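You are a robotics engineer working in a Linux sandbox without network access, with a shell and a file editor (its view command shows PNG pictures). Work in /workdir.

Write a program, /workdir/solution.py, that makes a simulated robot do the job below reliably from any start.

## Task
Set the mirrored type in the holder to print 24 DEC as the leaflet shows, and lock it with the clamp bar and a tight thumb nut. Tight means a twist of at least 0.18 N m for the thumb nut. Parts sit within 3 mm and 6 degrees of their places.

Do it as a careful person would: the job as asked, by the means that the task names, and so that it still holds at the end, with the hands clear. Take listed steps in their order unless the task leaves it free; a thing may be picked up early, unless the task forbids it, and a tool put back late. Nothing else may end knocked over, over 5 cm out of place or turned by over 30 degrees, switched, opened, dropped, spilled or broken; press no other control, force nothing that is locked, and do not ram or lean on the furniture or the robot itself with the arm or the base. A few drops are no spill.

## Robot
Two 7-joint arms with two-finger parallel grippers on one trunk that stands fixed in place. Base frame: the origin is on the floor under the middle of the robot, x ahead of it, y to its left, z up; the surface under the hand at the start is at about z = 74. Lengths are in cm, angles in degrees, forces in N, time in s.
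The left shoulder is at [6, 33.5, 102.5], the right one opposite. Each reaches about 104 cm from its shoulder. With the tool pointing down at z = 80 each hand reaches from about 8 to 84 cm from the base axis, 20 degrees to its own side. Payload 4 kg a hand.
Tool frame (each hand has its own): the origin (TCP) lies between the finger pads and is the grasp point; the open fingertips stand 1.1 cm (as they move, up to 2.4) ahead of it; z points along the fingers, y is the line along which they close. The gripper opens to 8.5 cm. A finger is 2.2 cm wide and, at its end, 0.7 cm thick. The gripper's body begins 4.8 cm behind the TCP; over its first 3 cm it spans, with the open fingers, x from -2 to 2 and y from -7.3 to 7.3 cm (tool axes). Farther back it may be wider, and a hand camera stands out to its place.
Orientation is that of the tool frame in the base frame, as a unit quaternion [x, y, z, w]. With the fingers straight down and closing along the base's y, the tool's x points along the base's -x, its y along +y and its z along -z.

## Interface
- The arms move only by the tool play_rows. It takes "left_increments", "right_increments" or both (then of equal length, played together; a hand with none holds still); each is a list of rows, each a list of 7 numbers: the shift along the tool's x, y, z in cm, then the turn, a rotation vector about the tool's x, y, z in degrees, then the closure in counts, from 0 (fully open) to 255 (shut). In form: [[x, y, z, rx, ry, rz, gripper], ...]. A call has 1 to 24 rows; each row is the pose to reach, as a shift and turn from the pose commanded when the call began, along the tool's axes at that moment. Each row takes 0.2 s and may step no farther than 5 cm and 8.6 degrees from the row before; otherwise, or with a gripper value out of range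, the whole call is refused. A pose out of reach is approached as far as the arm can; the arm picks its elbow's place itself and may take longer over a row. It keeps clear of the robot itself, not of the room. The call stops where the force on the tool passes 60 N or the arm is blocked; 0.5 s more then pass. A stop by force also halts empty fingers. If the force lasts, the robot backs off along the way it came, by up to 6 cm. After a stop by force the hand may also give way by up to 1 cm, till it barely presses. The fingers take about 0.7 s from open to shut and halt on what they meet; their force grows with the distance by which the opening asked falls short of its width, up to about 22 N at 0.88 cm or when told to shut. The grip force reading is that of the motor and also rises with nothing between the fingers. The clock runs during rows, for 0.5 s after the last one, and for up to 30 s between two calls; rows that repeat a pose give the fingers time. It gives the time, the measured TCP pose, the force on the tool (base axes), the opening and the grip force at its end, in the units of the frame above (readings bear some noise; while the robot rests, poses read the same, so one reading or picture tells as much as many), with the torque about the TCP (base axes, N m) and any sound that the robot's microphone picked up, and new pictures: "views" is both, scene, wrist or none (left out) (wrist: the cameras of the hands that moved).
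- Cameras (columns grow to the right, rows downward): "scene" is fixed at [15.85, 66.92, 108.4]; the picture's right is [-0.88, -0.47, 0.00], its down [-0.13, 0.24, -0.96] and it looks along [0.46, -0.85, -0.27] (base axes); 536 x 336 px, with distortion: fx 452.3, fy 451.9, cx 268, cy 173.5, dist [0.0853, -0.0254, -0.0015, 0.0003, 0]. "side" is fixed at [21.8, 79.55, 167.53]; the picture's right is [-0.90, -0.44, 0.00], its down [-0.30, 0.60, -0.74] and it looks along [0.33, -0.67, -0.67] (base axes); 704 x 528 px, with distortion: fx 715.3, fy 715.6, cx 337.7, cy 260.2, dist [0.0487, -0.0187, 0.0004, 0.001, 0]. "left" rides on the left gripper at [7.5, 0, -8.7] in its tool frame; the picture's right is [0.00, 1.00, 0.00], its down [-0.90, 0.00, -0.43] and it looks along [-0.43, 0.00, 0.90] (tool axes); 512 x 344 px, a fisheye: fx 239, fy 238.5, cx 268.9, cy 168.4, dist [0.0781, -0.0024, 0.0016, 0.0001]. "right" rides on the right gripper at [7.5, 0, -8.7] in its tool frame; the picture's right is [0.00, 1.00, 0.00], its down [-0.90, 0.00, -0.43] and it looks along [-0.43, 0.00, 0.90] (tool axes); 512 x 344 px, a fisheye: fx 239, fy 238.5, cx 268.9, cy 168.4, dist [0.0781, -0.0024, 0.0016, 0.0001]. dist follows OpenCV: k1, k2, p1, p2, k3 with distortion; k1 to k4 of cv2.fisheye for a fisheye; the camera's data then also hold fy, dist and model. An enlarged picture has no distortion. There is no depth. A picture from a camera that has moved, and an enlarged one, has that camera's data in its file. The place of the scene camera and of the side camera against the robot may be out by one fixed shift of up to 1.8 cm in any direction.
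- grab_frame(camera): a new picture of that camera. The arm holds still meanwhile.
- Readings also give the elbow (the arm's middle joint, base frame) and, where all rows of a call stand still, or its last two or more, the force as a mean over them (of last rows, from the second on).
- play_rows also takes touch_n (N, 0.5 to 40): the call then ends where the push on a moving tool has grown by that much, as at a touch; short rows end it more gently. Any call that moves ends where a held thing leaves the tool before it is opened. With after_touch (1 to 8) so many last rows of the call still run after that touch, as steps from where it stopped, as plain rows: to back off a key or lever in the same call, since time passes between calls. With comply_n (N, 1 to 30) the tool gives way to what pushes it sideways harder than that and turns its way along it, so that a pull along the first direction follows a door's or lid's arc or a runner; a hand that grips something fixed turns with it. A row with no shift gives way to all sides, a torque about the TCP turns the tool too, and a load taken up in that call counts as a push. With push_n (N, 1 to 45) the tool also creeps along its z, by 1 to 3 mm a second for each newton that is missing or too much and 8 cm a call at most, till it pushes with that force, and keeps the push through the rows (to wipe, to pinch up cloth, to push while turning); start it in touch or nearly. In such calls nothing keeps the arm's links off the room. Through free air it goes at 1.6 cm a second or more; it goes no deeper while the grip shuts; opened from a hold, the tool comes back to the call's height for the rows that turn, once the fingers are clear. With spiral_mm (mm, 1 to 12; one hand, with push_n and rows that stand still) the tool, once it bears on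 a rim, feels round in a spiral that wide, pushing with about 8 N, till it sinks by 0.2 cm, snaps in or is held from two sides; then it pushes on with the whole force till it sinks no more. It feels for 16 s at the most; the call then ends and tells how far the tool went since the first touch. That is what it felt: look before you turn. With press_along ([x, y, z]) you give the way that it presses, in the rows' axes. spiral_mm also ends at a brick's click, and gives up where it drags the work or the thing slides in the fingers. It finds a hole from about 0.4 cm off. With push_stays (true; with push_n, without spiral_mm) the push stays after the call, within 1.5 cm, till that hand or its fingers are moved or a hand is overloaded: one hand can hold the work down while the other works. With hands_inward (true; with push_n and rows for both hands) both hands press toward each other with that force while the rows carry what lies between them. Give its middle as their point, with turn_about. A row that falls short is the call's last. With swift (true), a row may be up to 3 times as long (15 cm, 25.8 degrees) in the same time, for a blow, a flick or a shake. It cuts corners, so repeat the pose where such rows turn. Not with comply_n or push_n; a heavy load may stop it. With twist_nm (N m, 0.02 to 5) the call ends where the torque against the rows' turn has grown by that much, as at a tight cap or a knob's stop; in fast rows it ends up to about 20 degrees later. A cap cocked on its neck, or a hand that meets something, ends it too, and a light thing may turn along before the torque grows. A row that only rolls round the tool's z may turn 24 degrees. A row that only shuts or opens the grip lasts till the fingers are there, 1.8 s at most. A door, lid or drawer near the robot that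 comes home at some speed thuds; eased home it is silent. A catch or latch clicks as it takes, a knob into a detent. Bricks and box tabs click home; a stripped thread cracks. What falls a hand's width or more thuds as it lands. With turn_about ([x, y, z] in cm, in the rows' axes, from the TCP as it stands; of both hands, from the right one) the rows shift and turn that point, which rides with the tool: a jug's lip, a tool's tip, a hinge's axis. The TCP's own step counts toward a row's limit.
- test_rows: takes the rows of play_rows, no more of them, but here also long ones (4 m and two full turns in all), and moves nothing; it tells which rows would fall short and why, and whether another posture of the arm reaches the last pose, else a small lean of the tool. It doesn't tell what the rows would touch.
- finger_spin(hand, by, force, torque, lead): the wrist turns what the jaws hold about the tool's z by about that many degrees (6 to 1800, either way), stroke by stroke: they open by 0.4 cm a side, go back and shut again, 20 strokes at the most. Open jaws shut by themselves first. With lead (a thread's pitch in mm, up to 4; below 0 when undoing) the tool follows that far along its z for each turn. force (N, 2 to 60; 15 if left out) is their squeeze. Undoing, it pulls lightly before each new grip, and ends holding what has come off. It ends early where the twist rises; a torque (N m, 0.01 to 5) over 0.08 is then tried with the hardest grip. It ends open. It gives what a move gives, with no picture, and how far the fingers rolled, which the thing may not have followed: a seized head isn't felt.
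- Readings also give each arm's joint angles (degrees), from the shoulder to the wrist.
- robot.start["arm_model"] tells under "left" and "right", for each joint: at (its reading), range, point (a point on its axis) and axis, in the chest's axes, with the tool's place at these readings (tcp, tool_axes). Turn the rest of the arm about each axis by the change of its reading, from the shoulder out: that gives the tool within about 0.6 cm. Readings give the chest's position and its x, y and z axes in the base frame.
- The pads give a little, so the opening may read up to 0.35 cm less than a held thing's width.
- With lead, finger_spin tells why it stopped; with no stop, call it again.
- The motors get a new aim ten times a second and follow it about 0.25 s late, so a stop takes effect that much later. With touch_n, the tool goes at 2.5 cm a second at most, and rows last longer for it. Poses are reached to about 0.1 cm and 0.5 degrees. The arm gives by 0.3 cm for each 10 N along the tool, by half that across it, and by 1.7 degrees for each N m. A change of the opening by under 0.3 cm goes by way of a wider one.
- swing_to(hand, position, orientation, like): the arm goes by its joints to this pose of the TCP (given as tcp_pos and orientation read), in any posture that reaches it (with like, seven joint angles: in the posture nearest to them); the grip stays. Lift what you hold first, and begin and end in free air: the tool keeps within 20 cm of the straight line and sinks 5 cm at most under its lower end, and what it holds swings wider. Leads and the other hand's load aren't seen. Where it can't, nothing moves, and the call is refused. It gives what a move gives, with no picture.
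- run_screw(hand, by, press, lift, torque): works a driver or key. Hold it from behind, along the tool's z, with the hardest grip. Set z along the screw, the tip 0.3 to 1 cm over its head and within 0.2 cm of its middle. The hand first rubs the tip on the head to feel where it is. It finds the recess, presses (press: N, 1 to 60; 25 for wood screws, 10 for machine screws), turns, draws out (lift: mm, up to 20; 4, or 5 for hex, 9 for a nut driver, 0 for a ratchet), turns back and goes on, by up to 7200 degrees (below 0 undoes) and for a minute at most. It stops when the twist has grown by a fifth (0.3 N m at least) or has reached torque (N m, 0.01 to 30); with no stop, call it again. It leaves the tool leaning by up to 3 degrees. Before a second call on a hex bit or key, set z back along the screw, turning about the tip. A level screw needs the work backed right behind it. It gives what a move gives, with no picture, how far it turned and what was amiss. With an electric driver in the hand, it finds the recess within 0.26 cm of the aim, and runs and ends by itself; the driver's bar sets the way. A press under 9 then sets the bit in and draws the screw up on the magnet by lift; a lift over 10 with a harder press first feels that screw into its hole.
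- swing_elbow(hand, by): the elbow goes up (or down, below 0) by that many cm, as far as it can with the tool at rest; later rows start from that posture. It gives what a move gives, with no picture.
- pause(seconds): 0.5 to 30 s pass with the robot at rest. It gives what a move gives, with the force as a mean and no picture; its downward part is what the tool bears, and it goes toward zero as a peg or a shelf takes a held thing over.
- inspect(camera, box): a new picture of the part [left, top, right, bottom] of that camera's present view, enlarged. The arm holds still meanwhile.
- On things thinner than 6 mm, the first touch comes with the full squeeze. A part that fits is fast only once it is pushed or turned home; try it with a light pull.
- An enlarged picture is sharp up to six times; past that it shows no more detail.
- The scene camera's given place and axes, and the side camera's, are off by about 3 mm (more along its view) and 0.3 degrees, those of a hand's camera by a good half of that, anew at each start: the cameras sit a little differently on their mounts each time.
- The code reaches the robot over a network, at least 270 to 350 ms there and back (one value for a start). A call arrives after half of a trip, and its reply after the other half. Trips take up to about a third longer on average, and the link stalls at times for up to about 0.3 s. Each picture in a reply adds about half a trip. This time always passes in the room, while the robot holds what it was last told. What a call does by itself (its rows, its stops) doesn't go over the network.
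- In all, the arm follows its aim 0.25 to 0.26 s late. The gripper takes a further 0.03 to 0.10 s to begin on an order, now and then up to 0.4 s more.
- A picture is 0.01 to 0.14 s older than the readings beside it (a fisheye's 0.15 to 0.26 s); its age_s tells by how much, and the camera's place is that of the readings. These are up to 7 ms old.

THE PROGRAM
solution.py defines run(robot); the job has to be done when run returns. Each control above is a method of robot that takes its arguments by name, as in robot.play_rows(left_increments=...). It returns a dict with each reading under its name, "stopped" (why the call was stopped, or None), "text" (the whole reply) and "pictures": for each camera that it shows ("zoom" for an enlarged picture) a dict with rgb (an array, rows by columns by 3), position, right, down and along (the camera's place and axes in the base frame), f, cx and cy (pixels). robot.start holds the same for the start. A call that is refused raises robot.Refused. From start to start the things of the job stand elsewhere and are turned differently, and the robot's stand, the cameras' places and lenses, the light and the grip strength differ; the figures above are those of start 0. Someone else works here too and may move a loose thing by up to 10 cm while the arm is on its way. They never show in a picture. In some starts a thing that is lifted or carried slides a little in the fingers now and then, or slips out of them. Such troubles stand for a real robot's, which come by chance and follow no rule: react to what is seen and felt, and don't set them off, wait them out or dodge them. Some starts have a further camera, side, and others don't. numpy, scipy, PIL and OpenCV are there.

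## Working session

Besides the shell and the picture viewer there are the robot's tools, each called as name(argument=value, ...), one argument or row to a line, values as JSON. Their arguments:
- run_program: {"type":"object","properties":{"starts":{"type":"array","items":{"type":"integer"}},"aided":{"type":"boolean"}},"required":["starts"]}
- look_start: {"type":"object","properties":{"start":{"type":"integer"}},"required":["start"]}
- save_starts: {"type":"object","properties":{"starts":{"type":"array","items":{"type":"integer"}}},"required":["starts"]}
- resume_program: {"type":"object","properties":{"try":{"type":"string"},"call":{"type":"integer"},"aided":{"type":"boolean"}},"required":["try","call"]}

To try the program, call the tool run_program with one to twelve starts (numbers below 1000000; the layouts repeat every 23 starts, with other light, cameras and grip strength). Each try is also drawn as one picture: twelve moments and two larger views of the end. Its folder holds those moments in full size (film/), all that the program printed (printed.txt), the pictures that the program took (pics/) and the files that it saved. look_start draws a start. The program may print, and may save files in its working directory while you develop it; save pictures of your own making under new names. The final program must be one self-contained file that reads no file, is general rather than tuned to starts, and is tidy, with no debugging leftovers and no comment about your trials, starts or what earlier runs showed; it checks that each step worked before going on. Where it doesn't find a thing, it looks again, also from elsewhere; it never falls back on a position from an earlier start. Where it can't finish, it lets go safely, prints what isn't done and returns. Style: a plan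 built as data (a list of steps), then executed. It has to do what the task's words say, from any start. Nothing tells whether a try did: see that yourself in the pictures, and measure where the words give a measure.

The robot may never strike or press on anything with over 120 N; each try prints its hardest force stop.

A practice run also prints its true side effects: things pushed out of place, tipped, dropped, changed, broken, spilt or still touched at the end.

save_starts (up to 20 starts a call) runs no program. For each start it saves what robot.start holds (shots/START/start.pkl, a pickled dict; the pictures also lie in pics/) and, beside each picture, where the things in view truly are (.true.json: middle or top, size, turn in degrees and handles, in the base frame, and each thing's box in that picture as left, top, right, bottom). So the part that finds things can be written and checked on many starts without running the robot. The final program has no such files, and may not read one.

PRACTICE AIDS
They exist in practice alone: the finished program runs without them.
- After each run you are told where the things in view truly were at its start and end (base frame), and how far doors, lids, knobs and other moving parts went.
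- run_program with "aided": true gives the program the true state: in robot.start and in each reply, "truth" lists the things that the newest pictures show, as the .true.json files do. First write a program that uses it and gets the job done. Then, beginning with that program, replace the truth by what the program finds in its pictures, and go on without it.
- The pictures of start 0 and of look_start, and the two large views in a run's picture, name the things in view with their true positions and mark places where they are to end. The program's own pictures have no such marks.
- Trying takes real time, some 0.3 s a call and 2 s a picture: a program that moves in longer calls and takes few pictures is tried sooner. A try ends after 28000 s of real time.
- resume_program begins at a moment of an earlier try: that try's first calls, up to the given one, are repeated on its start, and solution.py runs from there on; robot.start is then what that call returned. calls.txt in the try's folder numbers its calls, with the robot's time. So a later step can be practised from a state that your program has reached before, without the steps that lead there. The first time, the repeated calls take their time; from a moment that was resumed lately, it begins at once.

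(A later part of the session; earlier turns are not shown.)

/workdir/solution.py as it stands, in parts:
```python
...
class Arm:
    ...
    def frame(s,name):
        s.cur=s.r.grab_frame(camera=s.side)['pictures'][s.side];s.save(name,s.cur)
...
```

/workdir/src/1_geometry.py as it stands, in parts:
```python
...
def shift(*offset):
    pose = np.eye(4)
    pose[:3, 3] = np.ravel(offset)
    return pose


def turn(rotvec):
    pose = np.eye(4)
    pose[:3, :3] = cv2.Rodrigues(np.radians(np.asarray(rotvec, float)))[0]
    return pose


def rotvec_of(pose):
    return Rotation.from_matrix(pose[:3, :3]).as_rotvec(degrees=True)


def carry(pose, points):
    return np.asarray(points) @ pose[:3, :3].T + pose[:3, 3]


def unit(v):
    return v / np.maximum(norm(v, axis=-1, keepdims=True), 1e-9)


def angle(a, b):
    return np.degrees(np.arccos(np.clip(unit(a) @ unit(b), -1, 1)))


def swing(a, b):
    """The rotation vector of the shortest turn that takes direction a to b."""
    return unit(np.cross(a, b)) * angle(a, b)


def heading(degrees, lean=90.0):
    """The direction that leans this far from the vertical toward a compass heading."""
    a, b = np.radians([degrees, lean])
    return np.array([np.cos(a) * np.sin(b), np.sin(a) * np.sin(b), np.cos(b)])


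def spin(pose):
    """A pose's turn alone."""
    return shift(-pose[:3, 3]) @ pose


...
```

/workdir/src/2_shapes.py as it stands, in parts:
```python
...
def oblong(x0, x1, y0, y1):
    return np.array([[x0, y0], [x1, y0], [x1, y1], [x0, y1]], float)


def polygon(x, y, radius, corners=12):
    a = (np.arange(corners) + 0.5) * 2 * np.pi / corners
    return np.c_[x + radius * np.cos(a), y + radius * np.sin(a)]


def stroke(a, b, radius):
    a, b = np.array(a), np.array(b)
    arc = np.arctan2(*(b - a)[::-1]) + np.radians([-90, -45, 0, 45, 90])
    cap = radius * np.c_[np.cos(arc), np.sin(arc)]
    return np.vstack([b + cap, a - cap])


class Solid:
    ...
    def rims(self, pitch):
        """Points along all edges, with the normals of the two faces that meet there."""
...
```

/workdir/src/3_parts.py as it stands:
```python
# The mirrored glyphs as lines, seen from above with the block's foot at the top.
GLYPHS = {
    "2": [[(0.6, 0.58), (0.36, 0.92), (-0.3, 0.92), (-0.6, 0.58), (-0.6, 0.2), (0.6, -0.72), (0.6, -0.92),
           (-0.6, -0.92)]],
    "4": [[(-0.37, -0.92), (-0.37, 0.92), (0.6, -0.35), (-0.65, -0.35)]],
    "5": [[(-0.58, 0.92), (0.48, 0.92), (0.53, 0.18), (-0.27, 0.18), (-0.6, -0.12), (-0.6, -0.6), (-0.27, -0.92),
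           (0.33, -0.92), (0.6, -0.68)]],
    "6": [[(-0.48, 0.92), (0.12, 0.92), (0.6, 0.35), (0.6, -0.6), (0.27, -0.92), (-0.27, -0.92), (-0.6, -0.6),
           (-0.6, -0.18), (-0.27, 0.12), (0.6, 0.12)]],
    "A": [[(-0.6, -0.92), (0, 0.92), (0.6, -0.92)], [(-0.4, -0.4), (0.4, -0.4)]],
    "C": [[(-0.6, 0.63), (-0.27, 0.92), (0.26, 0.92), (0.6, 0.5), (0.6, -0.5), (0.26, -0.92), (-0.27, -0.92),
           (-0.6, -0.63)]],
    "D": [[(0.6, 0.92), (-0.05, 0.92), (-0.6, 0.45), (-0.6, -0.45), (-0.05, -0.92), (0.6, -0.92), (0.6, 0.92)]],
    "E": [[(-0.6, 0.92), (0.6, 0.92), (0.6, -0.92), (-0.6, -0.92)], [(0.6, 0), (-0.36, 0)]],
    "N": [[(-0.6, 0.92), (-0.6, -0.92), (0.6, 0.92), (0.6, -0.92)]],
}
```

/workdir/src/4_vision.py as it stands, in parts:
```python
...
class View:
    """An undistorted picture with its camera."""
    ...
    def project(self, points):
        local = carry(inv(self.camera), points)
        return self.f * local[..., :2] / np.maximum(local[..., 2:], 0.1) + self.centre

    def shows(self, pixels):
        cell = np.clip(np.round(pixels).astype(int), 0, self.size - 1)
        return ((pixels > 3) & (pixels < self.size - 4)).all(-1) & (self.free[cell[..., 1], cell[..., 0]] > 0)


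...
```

View /workdir/tmp/a.png

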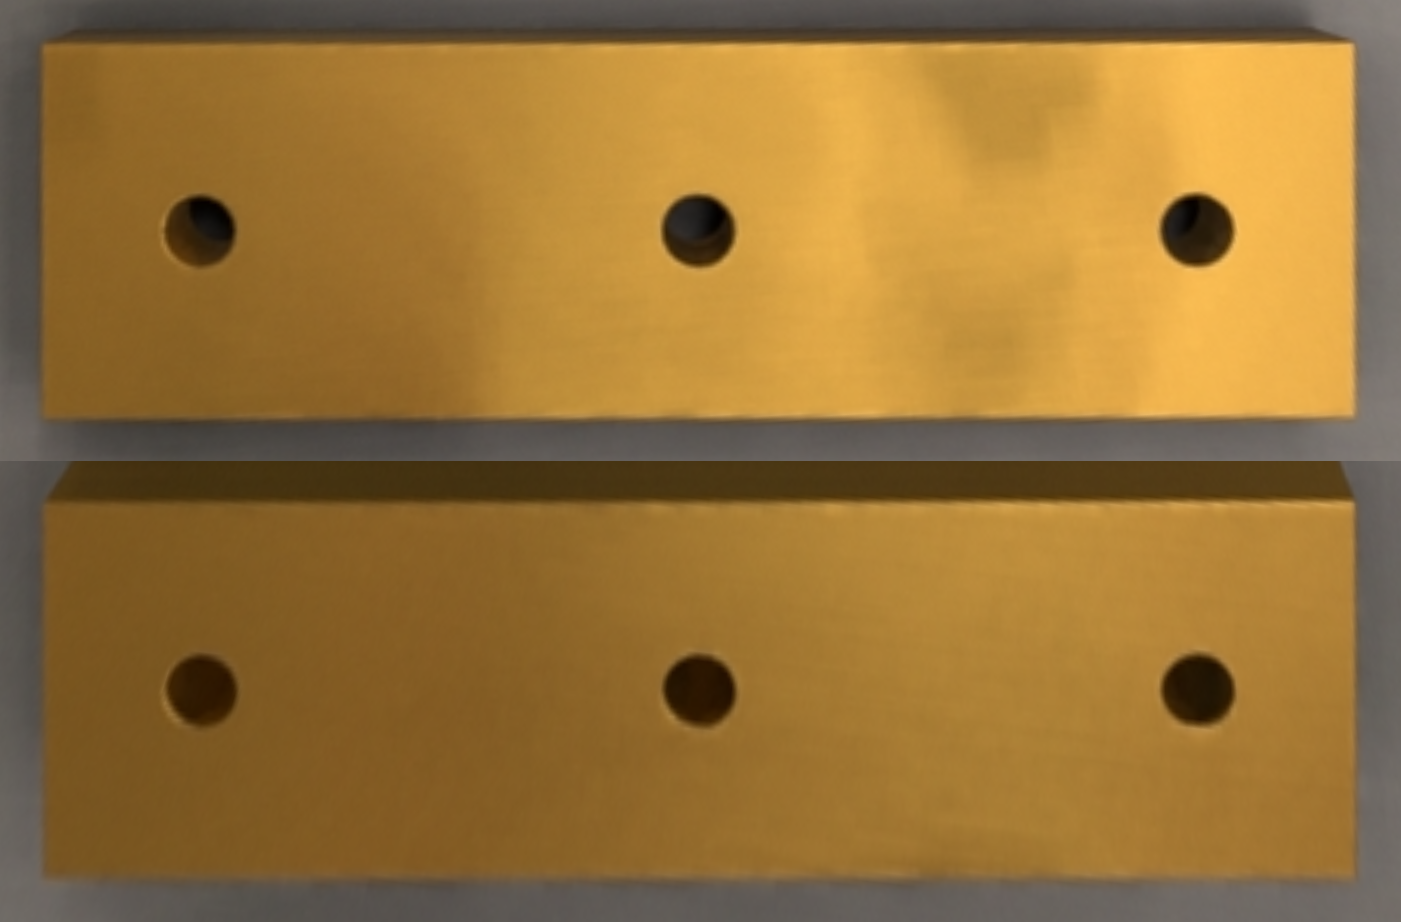

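```bash
cd /workdir; cat >> src/3_parts.py <<'E'
BODY = Prism(oblong(-1.1, 1.1, -1.2, 1.2), 0, 2.8, "beige", 0.1)
FOOT = Prism(oblong(-1.05, 1.05, 1.0, 1.8), 0, 0.92, "beige", 0.1)
SPACER = [BODY._replace(high=2.4, paint="grey"), FOOT._replace(paint="grey")]
BAR = [Prism(oblong(-6.58, 6.58, -1.89, 1.89), 0, 1.08, "brass")]
NUT = [Prism(polygon(0, 0, 1.4), 1.45, 2.7, "red", 0.03), Prism(polygon(0, 0, 0.69), 0, 1.45)]

# The holder's frame lies on the table under the stud, with x along the row and y toward the back.
FLOOR, SHELF, STUD_TOP, ROW_Y = 1.6, 2.55, 4.78, -3.25
HOLDER = [
    Prism(oblong(-7.96, 7.96, -5.62, -4.6), 0, SHELF, "dark"),
    Prism(oblong(-7.96, 7.96, -1.25, 1.77), 0, SHELF, "dark"),
    Prism(oblong(-7.96, -6.78, -4.6, -1.25), 0, SHELF, "dark"),
    Prism(oblong(6.78, 7.96, -4.6, -1.25), 0, SHELF, "dark"),
    Prism(oblong(-6.78, 6.78, -4.6, -1.25), 0, FLOOR, "dark"),
    Prism(oblong(-10.2, 10.2, -3.1, -0.72), 0, 0.26, "dark"),
    Prism(polygon(0, 0, 0.3), SHELF, STUD_TOP, "any", 0.1),
    Prism(polygon(-5, 0, 0.3), SHELF, 3.15, "any", 0.1),
    Prism(polygon(5, 0, 0.3), SHELF, 3.15, "any", 0.1),
]


def type_block(glyph):
    lines = [pair for line in GLYPHS[glyph] for pair in zip(line, line[1:])]
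    return [BODY, FOOT] + [Prism(stroke(a, b, 0.15), 2.8, 3.0, "red") for a, b in lines]


def tip_ahead(width):
    """How far the fingertips stand ahead of the TCP at this opening."""
    return np.sqrt(32.66 - (width / 2 - 0.6) ** 2) - 3.29


class Bulk(Solid):
    """A solid with points on its edges, for telling how near it comes to another."""

    def __init__(self, prisms, pitch):
        super().__init__(prisms)
        self.skin = np.vstack([self.hull, self.rims(pitch)[0]])


@lru_cache(None)
def hand_bulk(width):
    """The fingers, and the rest of the hand, in the tool frame."""
    inner, tip = width / 2, tip_ahead(width)

    def pair(half, near, far, low, high):
        return [Prism(oblong(-half, half, *sorted((s * near, s * far))), low, high) for s in (-1, 1)]

    fingers = pair(1.1, inner, inner + 0.7, tip - 3.8, tip) + pair(0.75, inner + 0.7, inner + 1.35, tip - 3.8, tip - 0.55)
    rest = pair(1.45, inner, inner + 3.1, tip - 6, tip - 3.8) + [
        Prism(oblong(-2, 2, -7.4, 7.4), -10.5, -3.6),
        Prism(polygon(0, 0, 4.6, 8), -31, -10.3),
        Prism(oblong(-5.4, -2.8, -1.9, 1.9), -15, -8.4),
        Prism(oblong(4, 10.2, -2.5, 2.5), -24, -8.3)]
    return Bulk(fingers, 0.4), Bulk(rest, 2.5)


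E
cat > src/5_arm.py <<'E'
# ---------------------------------------------------------------- arms

DOWN = turn(180 * Y)
CAMERA = np.array([[0, -0.9026, -0.4305, 7.5], [1, 0, 0, 0], [0, -0.4305, 0.9026, -8.75], [0, 0, 0, 1]])
UPPER_ARM, FOREARM, WRIST_TO_TCP = 42.1, 31.4, 31.0
SHUT = 255
CLEAR_HEIGHT = TABLE + 6.0


def tool_turn(yaw, lean=(0, 0, 0)):
    return turn(lean) @ turn(yaw * Z) @ DOWN


def yaw_and_lean(pose):
    lean = swing(-Z, pose[:3, 2])
    level = turn(-lean) @ spin(pose) @ DOWN
    return np.degrees(np.arctan2(level[1, 0], level[0, 0])), lean


def line(start, goal, step):
    """Evenly spaced poses on the straight way from start to goal."""
    move, rotvec = (goal - start)[:3, 3], rotvec_of(goal @ inv(start))
    count = int(max(norm(move) / step, norm(rotvec) / 6)) + 1
    return [shift(start[:3, 3] + t * move) @ turn(t * rotvec) @ spin(start) for t in np.arange(1, count + 1) / count]


class Arm:
    """One arm: its moves, its grip and its camera."""

    def __init__(self, robot, side):
        self.robot, self.side = robot, side
        start = robot.start
        self.shoulder = np.add(start["chest position"], start["arm_model"][side]["point"][1])
        self.lens = start["pictures"][side]
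        self.white = np.median(self.lens["rgb"][40:170, 130:400], axis=(0, 1))
        self.camera_fix = np.eye(4)
        self.closure = 0
        self.read(start)
        self.aim = self.pose

    def read(self, reply):
        self.pose = shift(reply[self.side + "_tcp_pos"])
        self.pose[:3, :3] = Rotation.from_quat(reply[self.side + "_orientation"]).as_matrix()
        self.width = reply[self.side + "_gripper_width"]
        self.elbow = np.array(reply[self.side + "_elbow"])
        self.force = np.array(reply.get(self.side + "_mean force", reply[self.side + "_ft_force"]))
        self.torque = np.array(reply[self.side + "_wrist_torque"])

    def posture(self, pose, elbow=None):
        """The arm's stretch, wrist bend, wrist roll and elbow at a pose, with the elbow at its highest."""
        wrist = carry(pose, -WRIST_TO_TCP * Z)
        stretch, way = norm(wrist - self.shoulder), unit(wrist - self.shoulder)
        if elbow is None:
            along = min((UPPER_ARM ** 2 - FOREARM ** 2 + stretch ** 2) / (2 * stretch), UPPER_ARM)
            elbow = self.shoulder + along * way + np.sqrt(UPPER_ARM ** 2 - along ** 2) * unit(Z - way[2] * way)
        forearm = (wrist - elbow) @ pose[:3, :3]
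        return stretch, angle(forearm, Z), np.degrees(np.arctan2(forearm[1], forearm[0])), elbow

    def reaches(self, pose, spare=0.5):
        stretch, bend, roll, _ = self.posture(pose)
        return 29 < stretch < UPPER_ARM + FOREARM - spare and 14 < bend < 110 and abs(roll) < 150

    def rows(self, poses):
        steps = [inv(self.aim) @ pose for pose in poses]
        return {self.side + "_increments": [[*map(float, s[:3, 3]), *map(float, rotvec_of(s)), self.closure] for s in steps]}

    def play(self, poses, **how):
        """Go through the poses. Tells why the arm stopped short, or None."""
        for first in range(0, len(poses), 20):
            batch = poses[first:first + 20]
            reply = self.robot.play_rows(**self.rows(batch), **how)
            self.read(reply)
            miss = inv(batch[-1]) @ self.pose
            if reply["stopped"] or norm(miss[:3, 3]) > 1.0 or norm(rotvec_of(miss)) > 2.5:
                level = norm(rotvec_of(miss)) < 0.8
                self.aim = shift(self.pose[:3, 3]) @ spin(batch[-1] if level else self.pose)
                return reply["stopped"] or "the pose is out of reach"
            self.aim = batch[-1]
        return None

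    def move(self, goal, step=2.5, **how):
        return self.play(line(self.aim, goal, step), **how)

    def settle(self, goal, within=0.06):
        """In free air, take out the small error with which the arm came to a pose."""
        for _ in range(4):
            miss, rotvec = (goal - self.pose)[:3, 3], rotvec_of(goal @ inv(self.pose))
            if norm(rotvec) < 0.45:
                rotvec = 0 * rotvec
                if abs(miss[:2]).max() < within and abs(miss[2]) < 2 * within:
                    break
            self.move(shift(self.aim[:3, 3] + 0.8 * miss) @ turn(rotvec) @ spin(self.aim), 0.1)
        self.aim = goal

    def open_to(self, width):
        self.closure = int(np.clip(round((8.54 - width) / 0.03365), 0, SHUT))
        return self.play([self.aim] * 2)

    def shut(self):
        self.closure = SHUT
        return self.play([self.aim] * 3)

    def lifted(self, pose, load=()):
        """The pose raised till the hand and its load clear all that stands on the table."""
        points = np.vstack([bulk.hull for bulk in hand_bulk(3.0)] + [np.reshape(load, (-1, 3))])
        return shift(0, 0, max(0, CLEAR_HEIGHT - carry(pose, points)[:, 2].min())) @ pose

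    def route(self, start, goal, load, detour):
        """Poses over the table from start to goal, turning the way that keeps the wrist within its range."""
        (yaw, lean), (end_yaw, end_lean) = yaw_and_lean(start), yaw_and_lean(goal)
        move, roll_now = (goal - start)[:3, 3], self.posture(self.pose, self.elbow)[2]
        routes = []
        for laps in (-1, 0, 1):
            twist = (end_yaw - yaw + 180) % 360 - 180 + 360 * laps
            count = int(max((norm(move) + 3 * detour) / 3.5, (abs(twist) + norm(end_lean - lean)) / 8)) + 1
            poses = [shift(start[:3, 3] + t * move - detour * np.sin(np.pi * t) * X)
                     @ tool_turn(yaw + t * twist, lean + t * (end_lean - lean)) for t in np.arange(1, count + 1) / count]
            rolls = np.unwrap([roll_now] + [self.posture(pose)[2] for pose in poses], period=360)
            routes.append((abs(rolls[-1]), laps, poses))
        return [self.lifted(pose, load) for pose in min(routes)[2]]

    def raise_elbow(self):
        sag = self.posture(self.pose)[3][2] - self.elbow[2]
        if sag > 2.5:
            self.read(self.robot.swing_elbow(hand=self.side, by=float(sag)))

    def picture(self, target, radius):
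        """An enlarged view of what lies within the radius of a point."""
        sight = carry(inv(self.pose @ CAMERA), target)
        off, lens = np.radians(angle(sight, Z)), self.lens
        bent = off * (1 + sum(k * off ** (2 * i + 2) for i, k in enumerate(lens["dist"])))
        middle = np.array([lens["cx"], lens["cy"]]) + lens["f"] * bent * unit(sight[:2])
        half, size = lens["f"] * np.arctan(radius / norm(sight)), lens["rgb"].shape[1::-1]
        box = [int(v) for s in (-1, 1) for v in np.clip(middle + s * half, 0, size)]
        picture = self.robot.inspect(camera=self.side, box=box)["pictures"]["zoom"]
        given = shift(picture["position"])
        given[:3, :3] = Rotation.from_matrix(np.c_[picture["right"], picture["down"], picture["along"]]).as_matrix()
        view = View(picture, given @ self.camera_fix, self.white)
        fingers, rest = hand_bulk(round(self.width, 1))
        for corners in fingers.corners + rest.corners[:3]:
            view.blank(carry(self.pose, corners + 0.08 * np.sign(corners - corners.mean(0))))
        return view


E
python3 - <<'E'
s=open('/workdir/src/4_vision.py').read()
s=s.replace('''    def shows(self''','''    def blank(self, corners):
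        """Leave out the part of the picture that a convex body covers."""
        pixels = np.clip(self.project(corners), -2e4, 2e4).astype(np.int32)
        cv2.fillConvexPoly(self.free, cv2.convexHull(pixels), 0)

    def shows(self''')
open('/workdir/src/4_vision.py','w').write(s)
E
cat > dev/hook.py <<'E'


# ---- development hooks
import pickle as _pk, time as _time
_n = [0]
_picture = Arm.picture
def _saving(self, target, radius):
    real = self.robot
    class Tap:
        def inspect(s, **k):
            s.r = real.inspect(**k); return s.r
    self.robot = tap = Tap()
    try: view = _picture(self, target, radius)
    finally: self.robot = real
    p = dict(tap.r['pictures']['zoom']); _n[0] += 1
    p.update(side=self.side, pose=self.pose, width=self.width, white=self.white, fix=self.camera_fix, target=target, radius=radius, free=np.packbits(view.free), rgb=cv2.imencode('.png', p['rgb'])[1])
    _pk.dump(p, open('v%03d.pkl' % _n[0], 'wb')); view.number = _n[0]
    return view
Arm.picture = _saving
E
cat src/[1-5]*.py dev/hook.py - > solution.py <<'E'
def run(robot):
    arms=[Arm(robot,s) for s in('left','right')]
    def travel(a,goal):
        for p in [a.route(a.aim,goal,(),0)]:
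            r=a.play(p+[p[-1]]);m=a.posture(a.pose);print(a.side,r,(a.pose-goal)[:3,3].round(2),np.round(m[:3]),np.round(a.posture(a.pose,a.elbow)[:3]),(m[3]-a.elbow).round(1))
        a.raise_elbow()
    def park(a):
        s=1 if a.side=='left' else -1
        travel(a,shift(42,38*s,100)@tool_turn(90*s))
    park(arms[1])
    for a,s in zip(arms,(1,-1)):
        a.raise_elbow()
        for x,y in [(48,38),(68,38),(68,14),(48,14)]:
            tgt=np.array([x,y*s+2,75.]);R=tool_turn(35*s)
            eye=tgt+29*heading(180+35*s,14)
            travel(a,shift(eye)@R@shift(-CAMERA[:3,3]));a.picture(tgt,19)
        R=tool_turn(0,-25*Y)
        tgt=np.array([82,10*s,80.]);eye=np.array([48,14*s,103.])
        R=tool_turn(50*s,-30*Y)
        travel(a,shift(eye)@R@shift(-CAMERA[:3,3]));a.picture(tgt,30)
        park(a)
E
```

```text
(no output)
```

run_program(
  starts=[1,2,4,6,8,11],
)

```text
start 1: the program ran to its end; ended at 47 s after 25 calls; force stops 0; side effects: none; picture: runs/008_start1/film.png
truly, at the start (base frame, cm): letter c block middle [67.0, 43.4, 75.5], turned 176.0 degrees; letter d block middle [40.8, 29.3, 75.5], turned 154.0 degrees; letter e block middle [73.6, 30.4, 75.5], turned 23.0 degrees; figure two block middle [49.4, 5.7, 75.5], turned 62.0 degrees; blank spacer middle [63.4, -22.8, 75.6], turned 129.0 degrees; figure four block middle [53.6, -21.9, 76.1], turned -127.0 degrees; clamp bar middle [69.5, 17.0, 74.5], turned 134.0 degrees; thumb nut middle [72.8, 5.7, 75.3], turned 4.0 degrees; letter n block middle [55.3, 43.5, 76.1], turned -87.0 degrees; figure five block middle [55.3, -6.5, 76.1], turned -87.0 degrees; letter a block middle [55.3, 31.5, 76.1], turned -88.0 degrees; figure six block middle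 [61.9, -15.5, 76.1], turned -85.0 degrees
truly, at the end (base frame, cm): letter c block middle [67.0, 43.4, 75.5], turned 176.0 degrees; letter d block middle [40.8, 29.3, 75.5], turned 154.0 degrees; letter e block middle [73.6, 30.4, 75.5], turned 23.0 degrees; figure two block middle [49.4, 5.7, 75.5], turned 62.0 degrees; blank spacer middle [63.4, -22.8, 75.6], turned 129.0 degrees; figure four block middle [53.6, -21.9, 76.1], turned -127.0 degrees; clamp bar middle [69.5, 17.0, 74.5], turned 134.0 degrees; thumb nut middle [72.8, 5.7, 75.3], turned 4.0 degrees; letter n block middle [55.3, 43.5, 76.1], turned -87.0 degrees; letter a block middle [55.3, 31.5, 76.1], turned -88.0 degrees; figure six block middle [61.9, -15.5, 76.1], turned -85.0 degrees; figure five block middle [55.3, -6.5, 76.1], turned -87.0 degrees
right None [ 0.16  0.2  -0.24] [46. 65. 97.] [ 46.  66. 100.] [-0.1 -1.7  0.1]
left None [ 0.05 -0.04  0.  ] [  49.   59. -154.] [  49.   61. -139.] [ 0.6 -7.   0.8]
left None [0.03 0.08 0.14] [  67.   81. -151.] [  67.   84. -141.] [ 0.4 -5.8  1.1]
left None [-0.04  0.06  0.1 ] [  69.   85. -129.] [  69.   87. -120.] [-1.6 -5.   0.9]
left None [0.03 0.14 0.  ] [  51.   61. -123.] [  51.   63. -109.] [-2.9 -6.3  1. ]
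left None [-0.01  0.12  0.18] [ 44.  29. -93.] [ 44.  31. -83.] [-1.2 -2.8  0.1]
left None [-0.25  0.16  0.09] [ 46.  66. -97.] [ 46.  66. -94.] [ 0.4 -1.6  0.1]
right None [-0.05  0.07  0.04] [ 48.  59. 149.] [ 48.  59. 151.] [-0.  -1.3 -0. ]
right None [ 0.02  0.08 -0.1 ] [ 66.  80. 147.] [ 66.  81. 150.] [ 0.  -1.3  0.2]
right None [-0.25  0.14 -0.07] [ 69.  86. 126.] [ 69.  87. 127.] [ 0.6 -0.5  0.2]
right None [-0.02  0.12 -0.03] [ 52.  62. 118.] [ 52.  62. 120.] [ 0.6 -1.   0.1]
right None [-0.02 -0.04 -0.1 ] [43. 28. 90.] [ 43.  27. 102.] [ 1.2 -3.   0.3]
right None [ 0.02  0.06 -0.13] [46. 65. 97.] [ 46.  66. 103.] [-0.5 -3.   0.1]

start 2: the program ran to its end; ended at 39 s after 23 calls; force stops 0; side effects: none; picture: runs/008_start2/film.png
truly, at the start (base frame, cm): letter c block middle [54.9, 14.5, 75.5], turned 91.0 degrees; letter d block middle [77.7, 27.0, 75.5], turned 27.0 degrees; letter e block middle [52.9, 7.1, 75.5], turned -157.0 degrees; figure two block middle [62.1, -25.1, 76.1], turned -157.0 degrees; blank spacer middle [62.2, -3.0, 75.4], turned -42.0 degrees; figure four block middle [75.4, -20.9, 75.5], turned -178.0 degrees; clamp bar middle [76.7, 8.4, 74.5], turned 102.0 degrees; thumb nut middle [75.0, -13.3, 75.3], turned 160.0 degrees; letter a block middle [60.3, 26.5, 76.1], turned -88.0 degrees; letter n block middle [60.3, 38.5, 76.1], turned -87.0 degrees; figure five block middle [60.3, -11.5, 76.1], turned -87.0 degrees; figure six block middle [66.9, -20.5, 76.1], turned -85.0 degrees
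truly, at the end (base frame, cm): letter c block middle [54.9, 14.5, 75.5], turned 91.0 degrees; letter d block middle [77.7, 27.0, 75.5], turned 27.0 degrees; letter e block middle [52.9, 7.1, 75.5], turned -157.0 degrees; figure two block middle [62.1, -25.1, 76.1], turned -157.0 degrees; blank spacer middle [62.2, -3.0, 75.4], turned -42.0 degrees; figure four block middle [75.4, -20.9, 75.5], turned -178.0 degrees; clamp bar middle [76.7, 8.4, 74.5], turned 102.0 degrees; thumb nut middle [75.0, -13.3, 75.3], turned 160.0 degrees; letter n block middle [60.3, 38.5, 76.1], turned -87.0 degrees; letter a block middle [60.3, 26.5, 76.1], turned -88.0 degrees; figure six block middle [66.9, -20.5, 76.1], turned -85.0 degrees; figure five block middle [60.3, -11.5, 76.1], turned -87.0 degrees
right None [-0.13 -0.05  0.06] [46. 66. 97.] [46. 66. 93.] [0.2 2.3 0.1]
left None [-0.16 -0.07 -0.11] [  49.   59. -154.] [  49.   61. -141.] [ 1.  -6.1  0.7]
left None [-0.05 -0.06 -0.16] [  67.   81. -151.] [  67.   83. -141.] [ 0.3 -5.3  1. ]
left None [-0.16  0.07 -0.14] [  69.   85. -130.] [  69.   85. -121.] [-1.6 -4.5  0.2]
left None [-0.01 -0.07  0.03] [  51.   62. -123.] [  51.   63. -110.] [-2.7 -5.6  0.6]
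left None [-0.04 -0.05 -0.01] [ 44.  29. -92.] [ 44.  31. -82.] [-1.  -2.7  0.1]
left None [-0.08  0.11  0.03] [ 46.  66. -97.] [ 46.  66. -94.] [ 0.2 -1.4 -0. ]
right None [-0.07  0.04  0.  ] [ 48.  59. 149.] [ 48.  60. 136.] [0.  6.  0.6]
right None [ 0.14  0.16 -0.01] [ 67.  81. 147.] [ 67.  83. 137.] [-0.2  5.3  0.9]
right None [-0.22 -0.04  0.05] [ 70.  88. 126.] [ 70.  88. 119.] [-1.6  3.6  0.3]
right None [-0.23 -0.04  0.09] [ 53.  63. 118.] [ 53.  65. 105.] [-3.1  5.7  0.9]
right None [-0.07 -0.07  0.2 ] [44. 29. 91.] [44. 31. 81.] [-1.3  2.8  0. ]
right None [0.15 0.1  0.05] [46. 66. 97.] [46. 66. 93.] [0.4 1.7 0.3]

start 4: the program ran to its end; ended at 44 s after 25 calls; force stops 0; side effects: none; picture: runs/008_start4/film.png
truly, at the start (base frame, cm): letter c block middle [69.1, 18.4, 76.1], turned -51.0 degrees; letter d block middle [58.7, 24.5, 75.1], turned 137.0 degrees; letter e block middle [75.1, 25.2, 76.1], turned -16.0 degrees; figure two block middle [64.7, -33.9, 76.1], turned 67.0 degrees; blank spacer middle [71.5, -22.0, 75.5], turned -89.0 degrees; figure four block middle [55.6, -15.3, 75.5], turned 68.0 degrees; clamp bar middle [80.5, -4.6, 74.5], turned -80.0 degrees; thumb nut middle [73.7, -43.1, 75.3], turned -14.0 degrees; letter n block middle [65.3, 23.5, 76.1], turned -87.0 degrees; letter a block middle [65.3, 11.5, 76.1], turned -88.0 degrees; figure five block middle [65.3, -26.5, 76.1], turned -87.0 degrees
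truly, at the end (base frame, cm): letter c block middle [69.1, 18.4, 76.1], turned -51.0 degrees; letter d block middle [58.7, 24.5, 75.1], turned 137.0 degrees; letter e block middle [75.1, 25.2, 76.1], turned -16.0 degrees; figure two block middle [64.7, -33.9, 76.1], turned 67.0 degrees; blank spacer middle [71.5, -22.0, 75.5], turned -89.0 degrees; figure four block middle [55.6, -15.3, 75.5], turned 68.0 degrees; clamp bar middle [80.5, -4.6, 74.5], turned -80.0 degrees; thumb nut middle [73.7, -43.1, 75.3], turned -14.0 degrees; figure five block middle [65.3, -26.5, 76.1], turned -87.0 degrees; letter n block middle [65.3, 23.5, 76.1], turned -87.0 degrees; figure six block middle [71.9, -35.5, 76.1], turned -85.0 degrees; letter a block middle [65.3, 11.5, 76.1], turned -88.0 degrees
right None [-0.06 -0.01  0.  ] [46. 66. 97.] [46. 68. 84.] [0.3 6.8 0.8]
left None [-0.16 -0.06  0.  ] [  49.   60. -154.] [  49.   60. -147.] [ 0.6 -3.2  0.3]
left None [-0.13 -0.04 -0.19] [  67.   81. -151.] [  67.   81. -145.] [ 0.2 -3.1 -0.1]
left None [ 0.   -0.16 -0.16] [  69.   86. -129.] [  69.   85. -125.] [-0.7 -2.4 -0.3]
left None [-0.14  0.04  0.01] [  51.   61. -123.] [  51.   61. -115.] [-1.7 -3.2  0.1]
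left None [-0.01  0.02 -0.03] [ 44.  28. -92.] [ 44.  28. -89.] [-0.5 -0.6 -0.2]
left None [-0.06  0.05  0.18] [ 46.  66. -98.] [ 46.  66. -98.] [-0.1  0.2  0.1]
right None [ 0.08 -0.04 -0.03] [ 49.  59. 149.] [ 49.  66. 121.] [-0.7 13.8  3.3]
right None [-0.12  0.01  0.03] [ 67.  81. 148.] [ 67.  82. 139.] [0.1 4.7 0.5]
right None [ 0.   -0.   -0.02] [ 70.  89. 126.] [ 70.  89. 120.] [-1.4  3.5  0.4]
right None [ 0.1  -0.04 -0.06] [ 53.  63. 119.] [ 53.  64. 107.] [-2.9  4.9  0.8]
right None [ 0.08 -0.04  0.08] [44. 29. 92.] [44. 30. 83.] [-1.2  2.3 -0. ]
right None [-0.05 -0.16 -0.07] [46. 66. 98.] [46. 66. 96.] [-0.   1.   0.1]

start 6: the program ran to its end; ended at 40 s after 24 calls; force stops 0; side effects: none; picture: runs/008_start6/film.png
truly, at the start (base frame, cm): letter c block middle [63.8, -8.0, 75.5], turned -71.0 degrees; letter d block middle [78.5, 21.9, 75.5], turned -85.0 degrees; letter e block middle [73.5, 1.1, 75.5], turned -75.0 degrees; figure two block middle [52.2, -6.5, 75.5], turned 35.0 degrees; blank spacer middle [73.8, -18.0, 75.2], turned 83.0 degrees; figure four block middle [52.2, -36.8, 75.5], turned -115.0 degrees; clamp bar middle [72.7, 13.7, 74.5], turned -95.0 degrees; thumb nut middle [46.7, 0.8, 75.3], turned 92.0 degrees; figure five block middle [55.3, -16.5, 76.1], turned -87.0 degrees; figure six block middle [61.9, -25.5, 76.1], turned -85.0 degrees; letter a block middle [55.3, 21.5, 76.1], turned -88.0 degrees; letter n block middle [55.3, 33.5, 76.1], turned -87.0 degrees
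truly, at the end (base frame, cm): letter c block middle [63.8, -8.0, 75.5], turned -71.0 degrees; letter d block middle [78.5, 21.9, 75.5], turned -85.0 degrees; letter e block middle [73.5, 1.1, 75.5], turned -75.0 degrees; figure two block middle [52.2, -6.5, 75.5], turned 35.0 degrees; blank spacer middle [73.8, -18.0, 75.2], turned 83.0 degrees; figure four block middle [52.2, -36.8, 75.5], turned -115.0 degrees; clamp bar middle [72.7, 13.7, 74.5], turned -95.0 degrees; thumb nut middle [46.7, 0.8, 75.3], turned 92.0 degrees; letter n block middle [55.3, 33.5, 76.1], turned -87.0 degrees; letter a block middle [55.3, 21.5, 76.1], turned -88.0 degrees; figure six block middle [61.9, -25.5, 76.1], turned -85.0 degrees; figure five block middle [55.3, -16.5, 76.1], turned -87.0 degrees
right None [-0.01  0.03  0.07] [46. 66. 97.] [46. 67. 84.] [0.5 6.9 0.6]
left None [ 0.06  0.1  -0.11] [  49.   59. -154.] [  49.   61. -143.] [ 0.9 -5.5  0.5]
left None [-0.08 -0.13  0.03] [  67.   82. -151.] [  67.   83. -142.] [ 0.3 -4.7  0.7]
left None [ 0.08 -0.13 -0.13] [  69.   85. -129.] [  69.   87. -122.] [-1.2 -4.   0.6]
left None [0.   0.01 0.05] [  51.   62. -123.] [  51.   63. -112.] [-2.4 -4.9  0.5]
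left None [-0.08  0.    0.02] [ 44.  28. -91.] [ 44.  30. -84.] [-0.6 -2.  -0.1]
left None [-0.04 -0.07  0.1 ] [ 46.  66. -97.] [ 46.  66. -95.] [ 0.  -0.9  0.1]
right None [-0.07 -0.03 -0.05] [ 48.  59. 149.] [ 48.  66. 121.] [-1.  13.7  3.3]
right None [ 0.    0.2  -0.08] [ 67.  81. 148.] [ 67.  83. 137.] [-0.1  5.6  0.9]
right None [-0.05  0.05 -0.27] [ 70.  88. 126.] [ 70.  88. 118.] [-1.8  4.2  0.1]
right None [-0.03 -0.1   0.  ] [ 53.  63. 119.] [ 53.  64. 105.] [-3.7  5.9  0.6]
right None [ 0.05  0.09 -0.02] [44. 29. 91.] [44. 30. 82.] [-1.1  2.4 -0.2]
right None [-0.07  0.01  0.04] [46. 66. 97.] [46. 66. 94.] [0.2 1.8 0. ]

start 8: the program ran to its end; ended at 44 s after 24 calls; force stops 0; side effects: none; picture: runs/008_start8/film.png
truly, at the start (base frame, cm): letter c block middle [59.1, -13.5, 75.5], turned 34.0 degrees; letter d block middle [45.1, 21.7, 75.5], turned 75.0 degrees; letter e block middle [66.2, 17.6, 76.1], turned -151.0 degrees; figure two block middle [60.4, -30.3, 76.1], turned 37.0 degrees; blank spacer middle [79.9, -20.8, 75.2], turned -11.0 degrees; figure four block middle [62.7, -35.7, 76.1], turned -92.0 degrees; clamp bar middle [49.8, 4.2, 74.5], turned 142.0 degrees; thumb nut middle [73.8, -13.7, 75.3], turned -152.0 degrees; letter a block middle [60.3, 16.5, 76.1], turned -88.0 degrees; letter n block middle [60.3, 28.5, 76.1], turned -87.0 degrees; figure five block middle [60.3, -21.5, 76.1], turned -87.0 degrees; figure six block middle [66.9, -30.5, 76.1], turned -85.0 degrees
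truly, at the end (base frame, cm): letter c block middle [59.1, -13.5, 75.5], turned 34.0 degrees; letter d block middle [45.1, 21.7, 75.5], turned 75.0 degrees; letter e block middle [66.2, 17.6, 76.1], turned -151.0 degrees; figure two block middle [60.4, -30.3, 76.1], turned 37.0 degrees; blank spacer middle [79.9, -20.8, 75.2], turned -11.0 degrees; figure four block middle [62.7, -35.7, 76.1], turned -92.0 degrees; clamp bar middle [49.8, 4.2, 74.5], turned 142.0 degrees; thumb nut middle [73.8, -13.7, 75.3], turned -152.0 degrees; letter n block middle [60.3, 28.5, 76.1], turned -87.0 degrees; figure five block middle [60.3, -21.5, 76.1], turned -87.0 degrees; figure six block middle [66.9, -30.5, 76.1], turned -85.0 degrees; letter a block middle [60.3, 16.5, 76.1], turned -88.0 degrees
right None [0.   0.1  0.03] [46. 66. 97.] [46. 68. 83.] [0.2 7.  0.9]
left None [-0.02  0.1   0.16] [  49.   60. -154.] [  49.   60. -144.] [ 0.6 -4.8  0.3]
left None [ 0.1  -0.14  0.03] [  67.   82. -151.] [  67.   83. -143.] [ 0.5 -4.5  0.7]
left None [ 0.14 -0.17 -0.02] [  69.   86. -129.] [  69.   87. -122.] [-1.4 -4.   0.7]
left None [0.12 0.01 0.23] [  51.   62. -123.] [  51.   63. -112.] [-2.3 -4.6  0.5]
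left None [ 0.03 -0.05 -0.  ] [ 44.  29. -91.] [ 44.  30. -85.] [-0.6 -1.6 -0.2]
left None [-0.03 -0.01  0.2 ] [ 46.  66. -97.] [ 46.  67. -95.] [ 0.3 -1.   0.4]
right None [0.1  0.12 0.08] [ 49.  60. 149.] [ 49.  67. 121.] [-0.7 13.8  3.9]
right None [-0.14  0.12 -0.18] [ 67.  81. 147.] [ 67.  80. 145.] [-0.1  1.6 -0.4]
right None [-0.28  0.25  0.27] [ 70.  88. 126.] [ 70.  88. 124.] [-0.5  1.3 -0.4]
right None [ 0.03  0.06 -0.05] [ 53.  63. 118.] [ 53.  63. 115.] [-0.7  1.6 -0.1]
right None [0.05 0.2  0.05] [44. 28. 91.] [44. 28. 93.] [ 0.1 -0.6  0. ]
right None [-0.14 -0.01  0.1 ] [46. 66. 97.] [ 46.  66. 100.] [-0.3 -1.4 -0.1]

start 11: the program ran to its end; ended at 42 s after 24 calls; force stops 0; side effects: none; picture: runs/008_start11/film.png
truly, at the start (base frame, cm): letter c block middle [51.8, 3.8, 75.5], turned 93.0 degrees; letter d block middle [60.2, 29.5, 76.1], turned 141.0 degrees; letter e block middle [51.3, 23.4, 75.5], turned 83.0 degrees; figure two block middle [49.6, -11.6, 75.9], turned -61.0 degrees; blank spacer middle [71.3, -0.9, 75.2], turned -41.0 degrees; figure four block middle [49.5, -19.2, 75.9], turned 86.0 degrees; clamp bar middle [70.5, 19.9, 74.5], turned -86.0 degrees; thumb nut middle [46.9, 9.1, 75.3], turned 34.0 degrees; figure five block middle [55.3, -6.5, 76.1], turned -87.0 degrees; figure six block middle [61.9, -15.5, 76.1], turned -85.0 degrees; letter a block middle [55.3, 31.5, 76.1], turned -88.0 degrees; letter n block middle [55.3, 43.5, 76.1], turned -87.0 degrees
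truly, at the end (base frame, cm): letter c block middle [51.8, 3.8, 75.5], turned 93.0 degrees; letter d block middle [60.2, 29.5, 76.1], turned 141.0 degrees; letter e block middle [51.3, 23.4, 75.5], turned 83.0 degrees; figure two block middle [49.6, -11.6, 75.9], turned -61.0 degrees; blank spacer middle [71.3, -0.9, 75.2], turned -41.0 degrees; figure four block middle [49.5, -19.2, 75.9], turned 86.0 degrees; clamp bar middle [70.5, 19.9, 74.5], turned -86.0 degrees; thumb nut middle [46.9, 9.1, 75.3], turned 34.0 degrees; letter n block middle [55.3, 43.5, 76.1], turned -87.0 degrees; letter a block middle [55.3, 31.5, 76.1], turned -88.0 degrees; figure six block middle [61.9, -15.5, 76.1], turned -85.0 degrees; figure five block middle [55.3, -6.5, 76.1], turned -87.0 degrees
right None [-0.18 -0.04 -0.06] [46. 66. 97.] [46. 66. 93.] [0.3 1.8 0.3]
left None [-0.11  0.08  0.12] [  49.   60. -154.] [  49.   61. -140.] [ 0.6 -6.9  0.7]
left None [-0.11 -0.05 -0.13] [  67.   82. -151.] [  67.   83. -141.] [ 0.4 -5.7  0.7]
left None [-0.12  0.05  0.  ] [  69.   86. -130.] [  69.   87. -120.] [-1.5 -5.2  0.4]
left None [ 0.15  0.14 -0.04] [  51.   61. -124.] [  51.   63. -108.] [-3.1 -6.7  1.1]
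left None [0.15 0.01 0.06] [ 44.  29. -93.] [ 44.  32. -82.] [-1.5 -3.   0.2]
left None [ 0.   -0.02  0.05] [ 47.  66. -97.] [ 47.  66. -93.] [ 0.1 -1.8  0.3]
right None [ 0.02 -0.08  0.03] [ 48.  59. 149.] [ 48.  60. 138.] [0.3 5.1 0.6]
right None [-0.12 -0.09 -0.09] [ 66.  81. 148.] [ 66.  83. 139.] [0.2 4.6 1. ]
right None [0.   0.09 0.12] [ 70.  88. 126.] [ 70.  89. 120.] [-1.4  3.1  0.3]
right None [-0.16  0.07  0.18] [ 53.  63. 118.] [ 53.  64. 106.] [-3.   5.1  0.7]
right None [0.02 0.12 0.16] [44. 29. 91.] [44. 30. 85.] [-0.7  1.7  0. ]
right None [ 0.01 -0.18  0.14] [46. 66. 98.] [46. 66. 96.] [0.4 1.  0.1]
```

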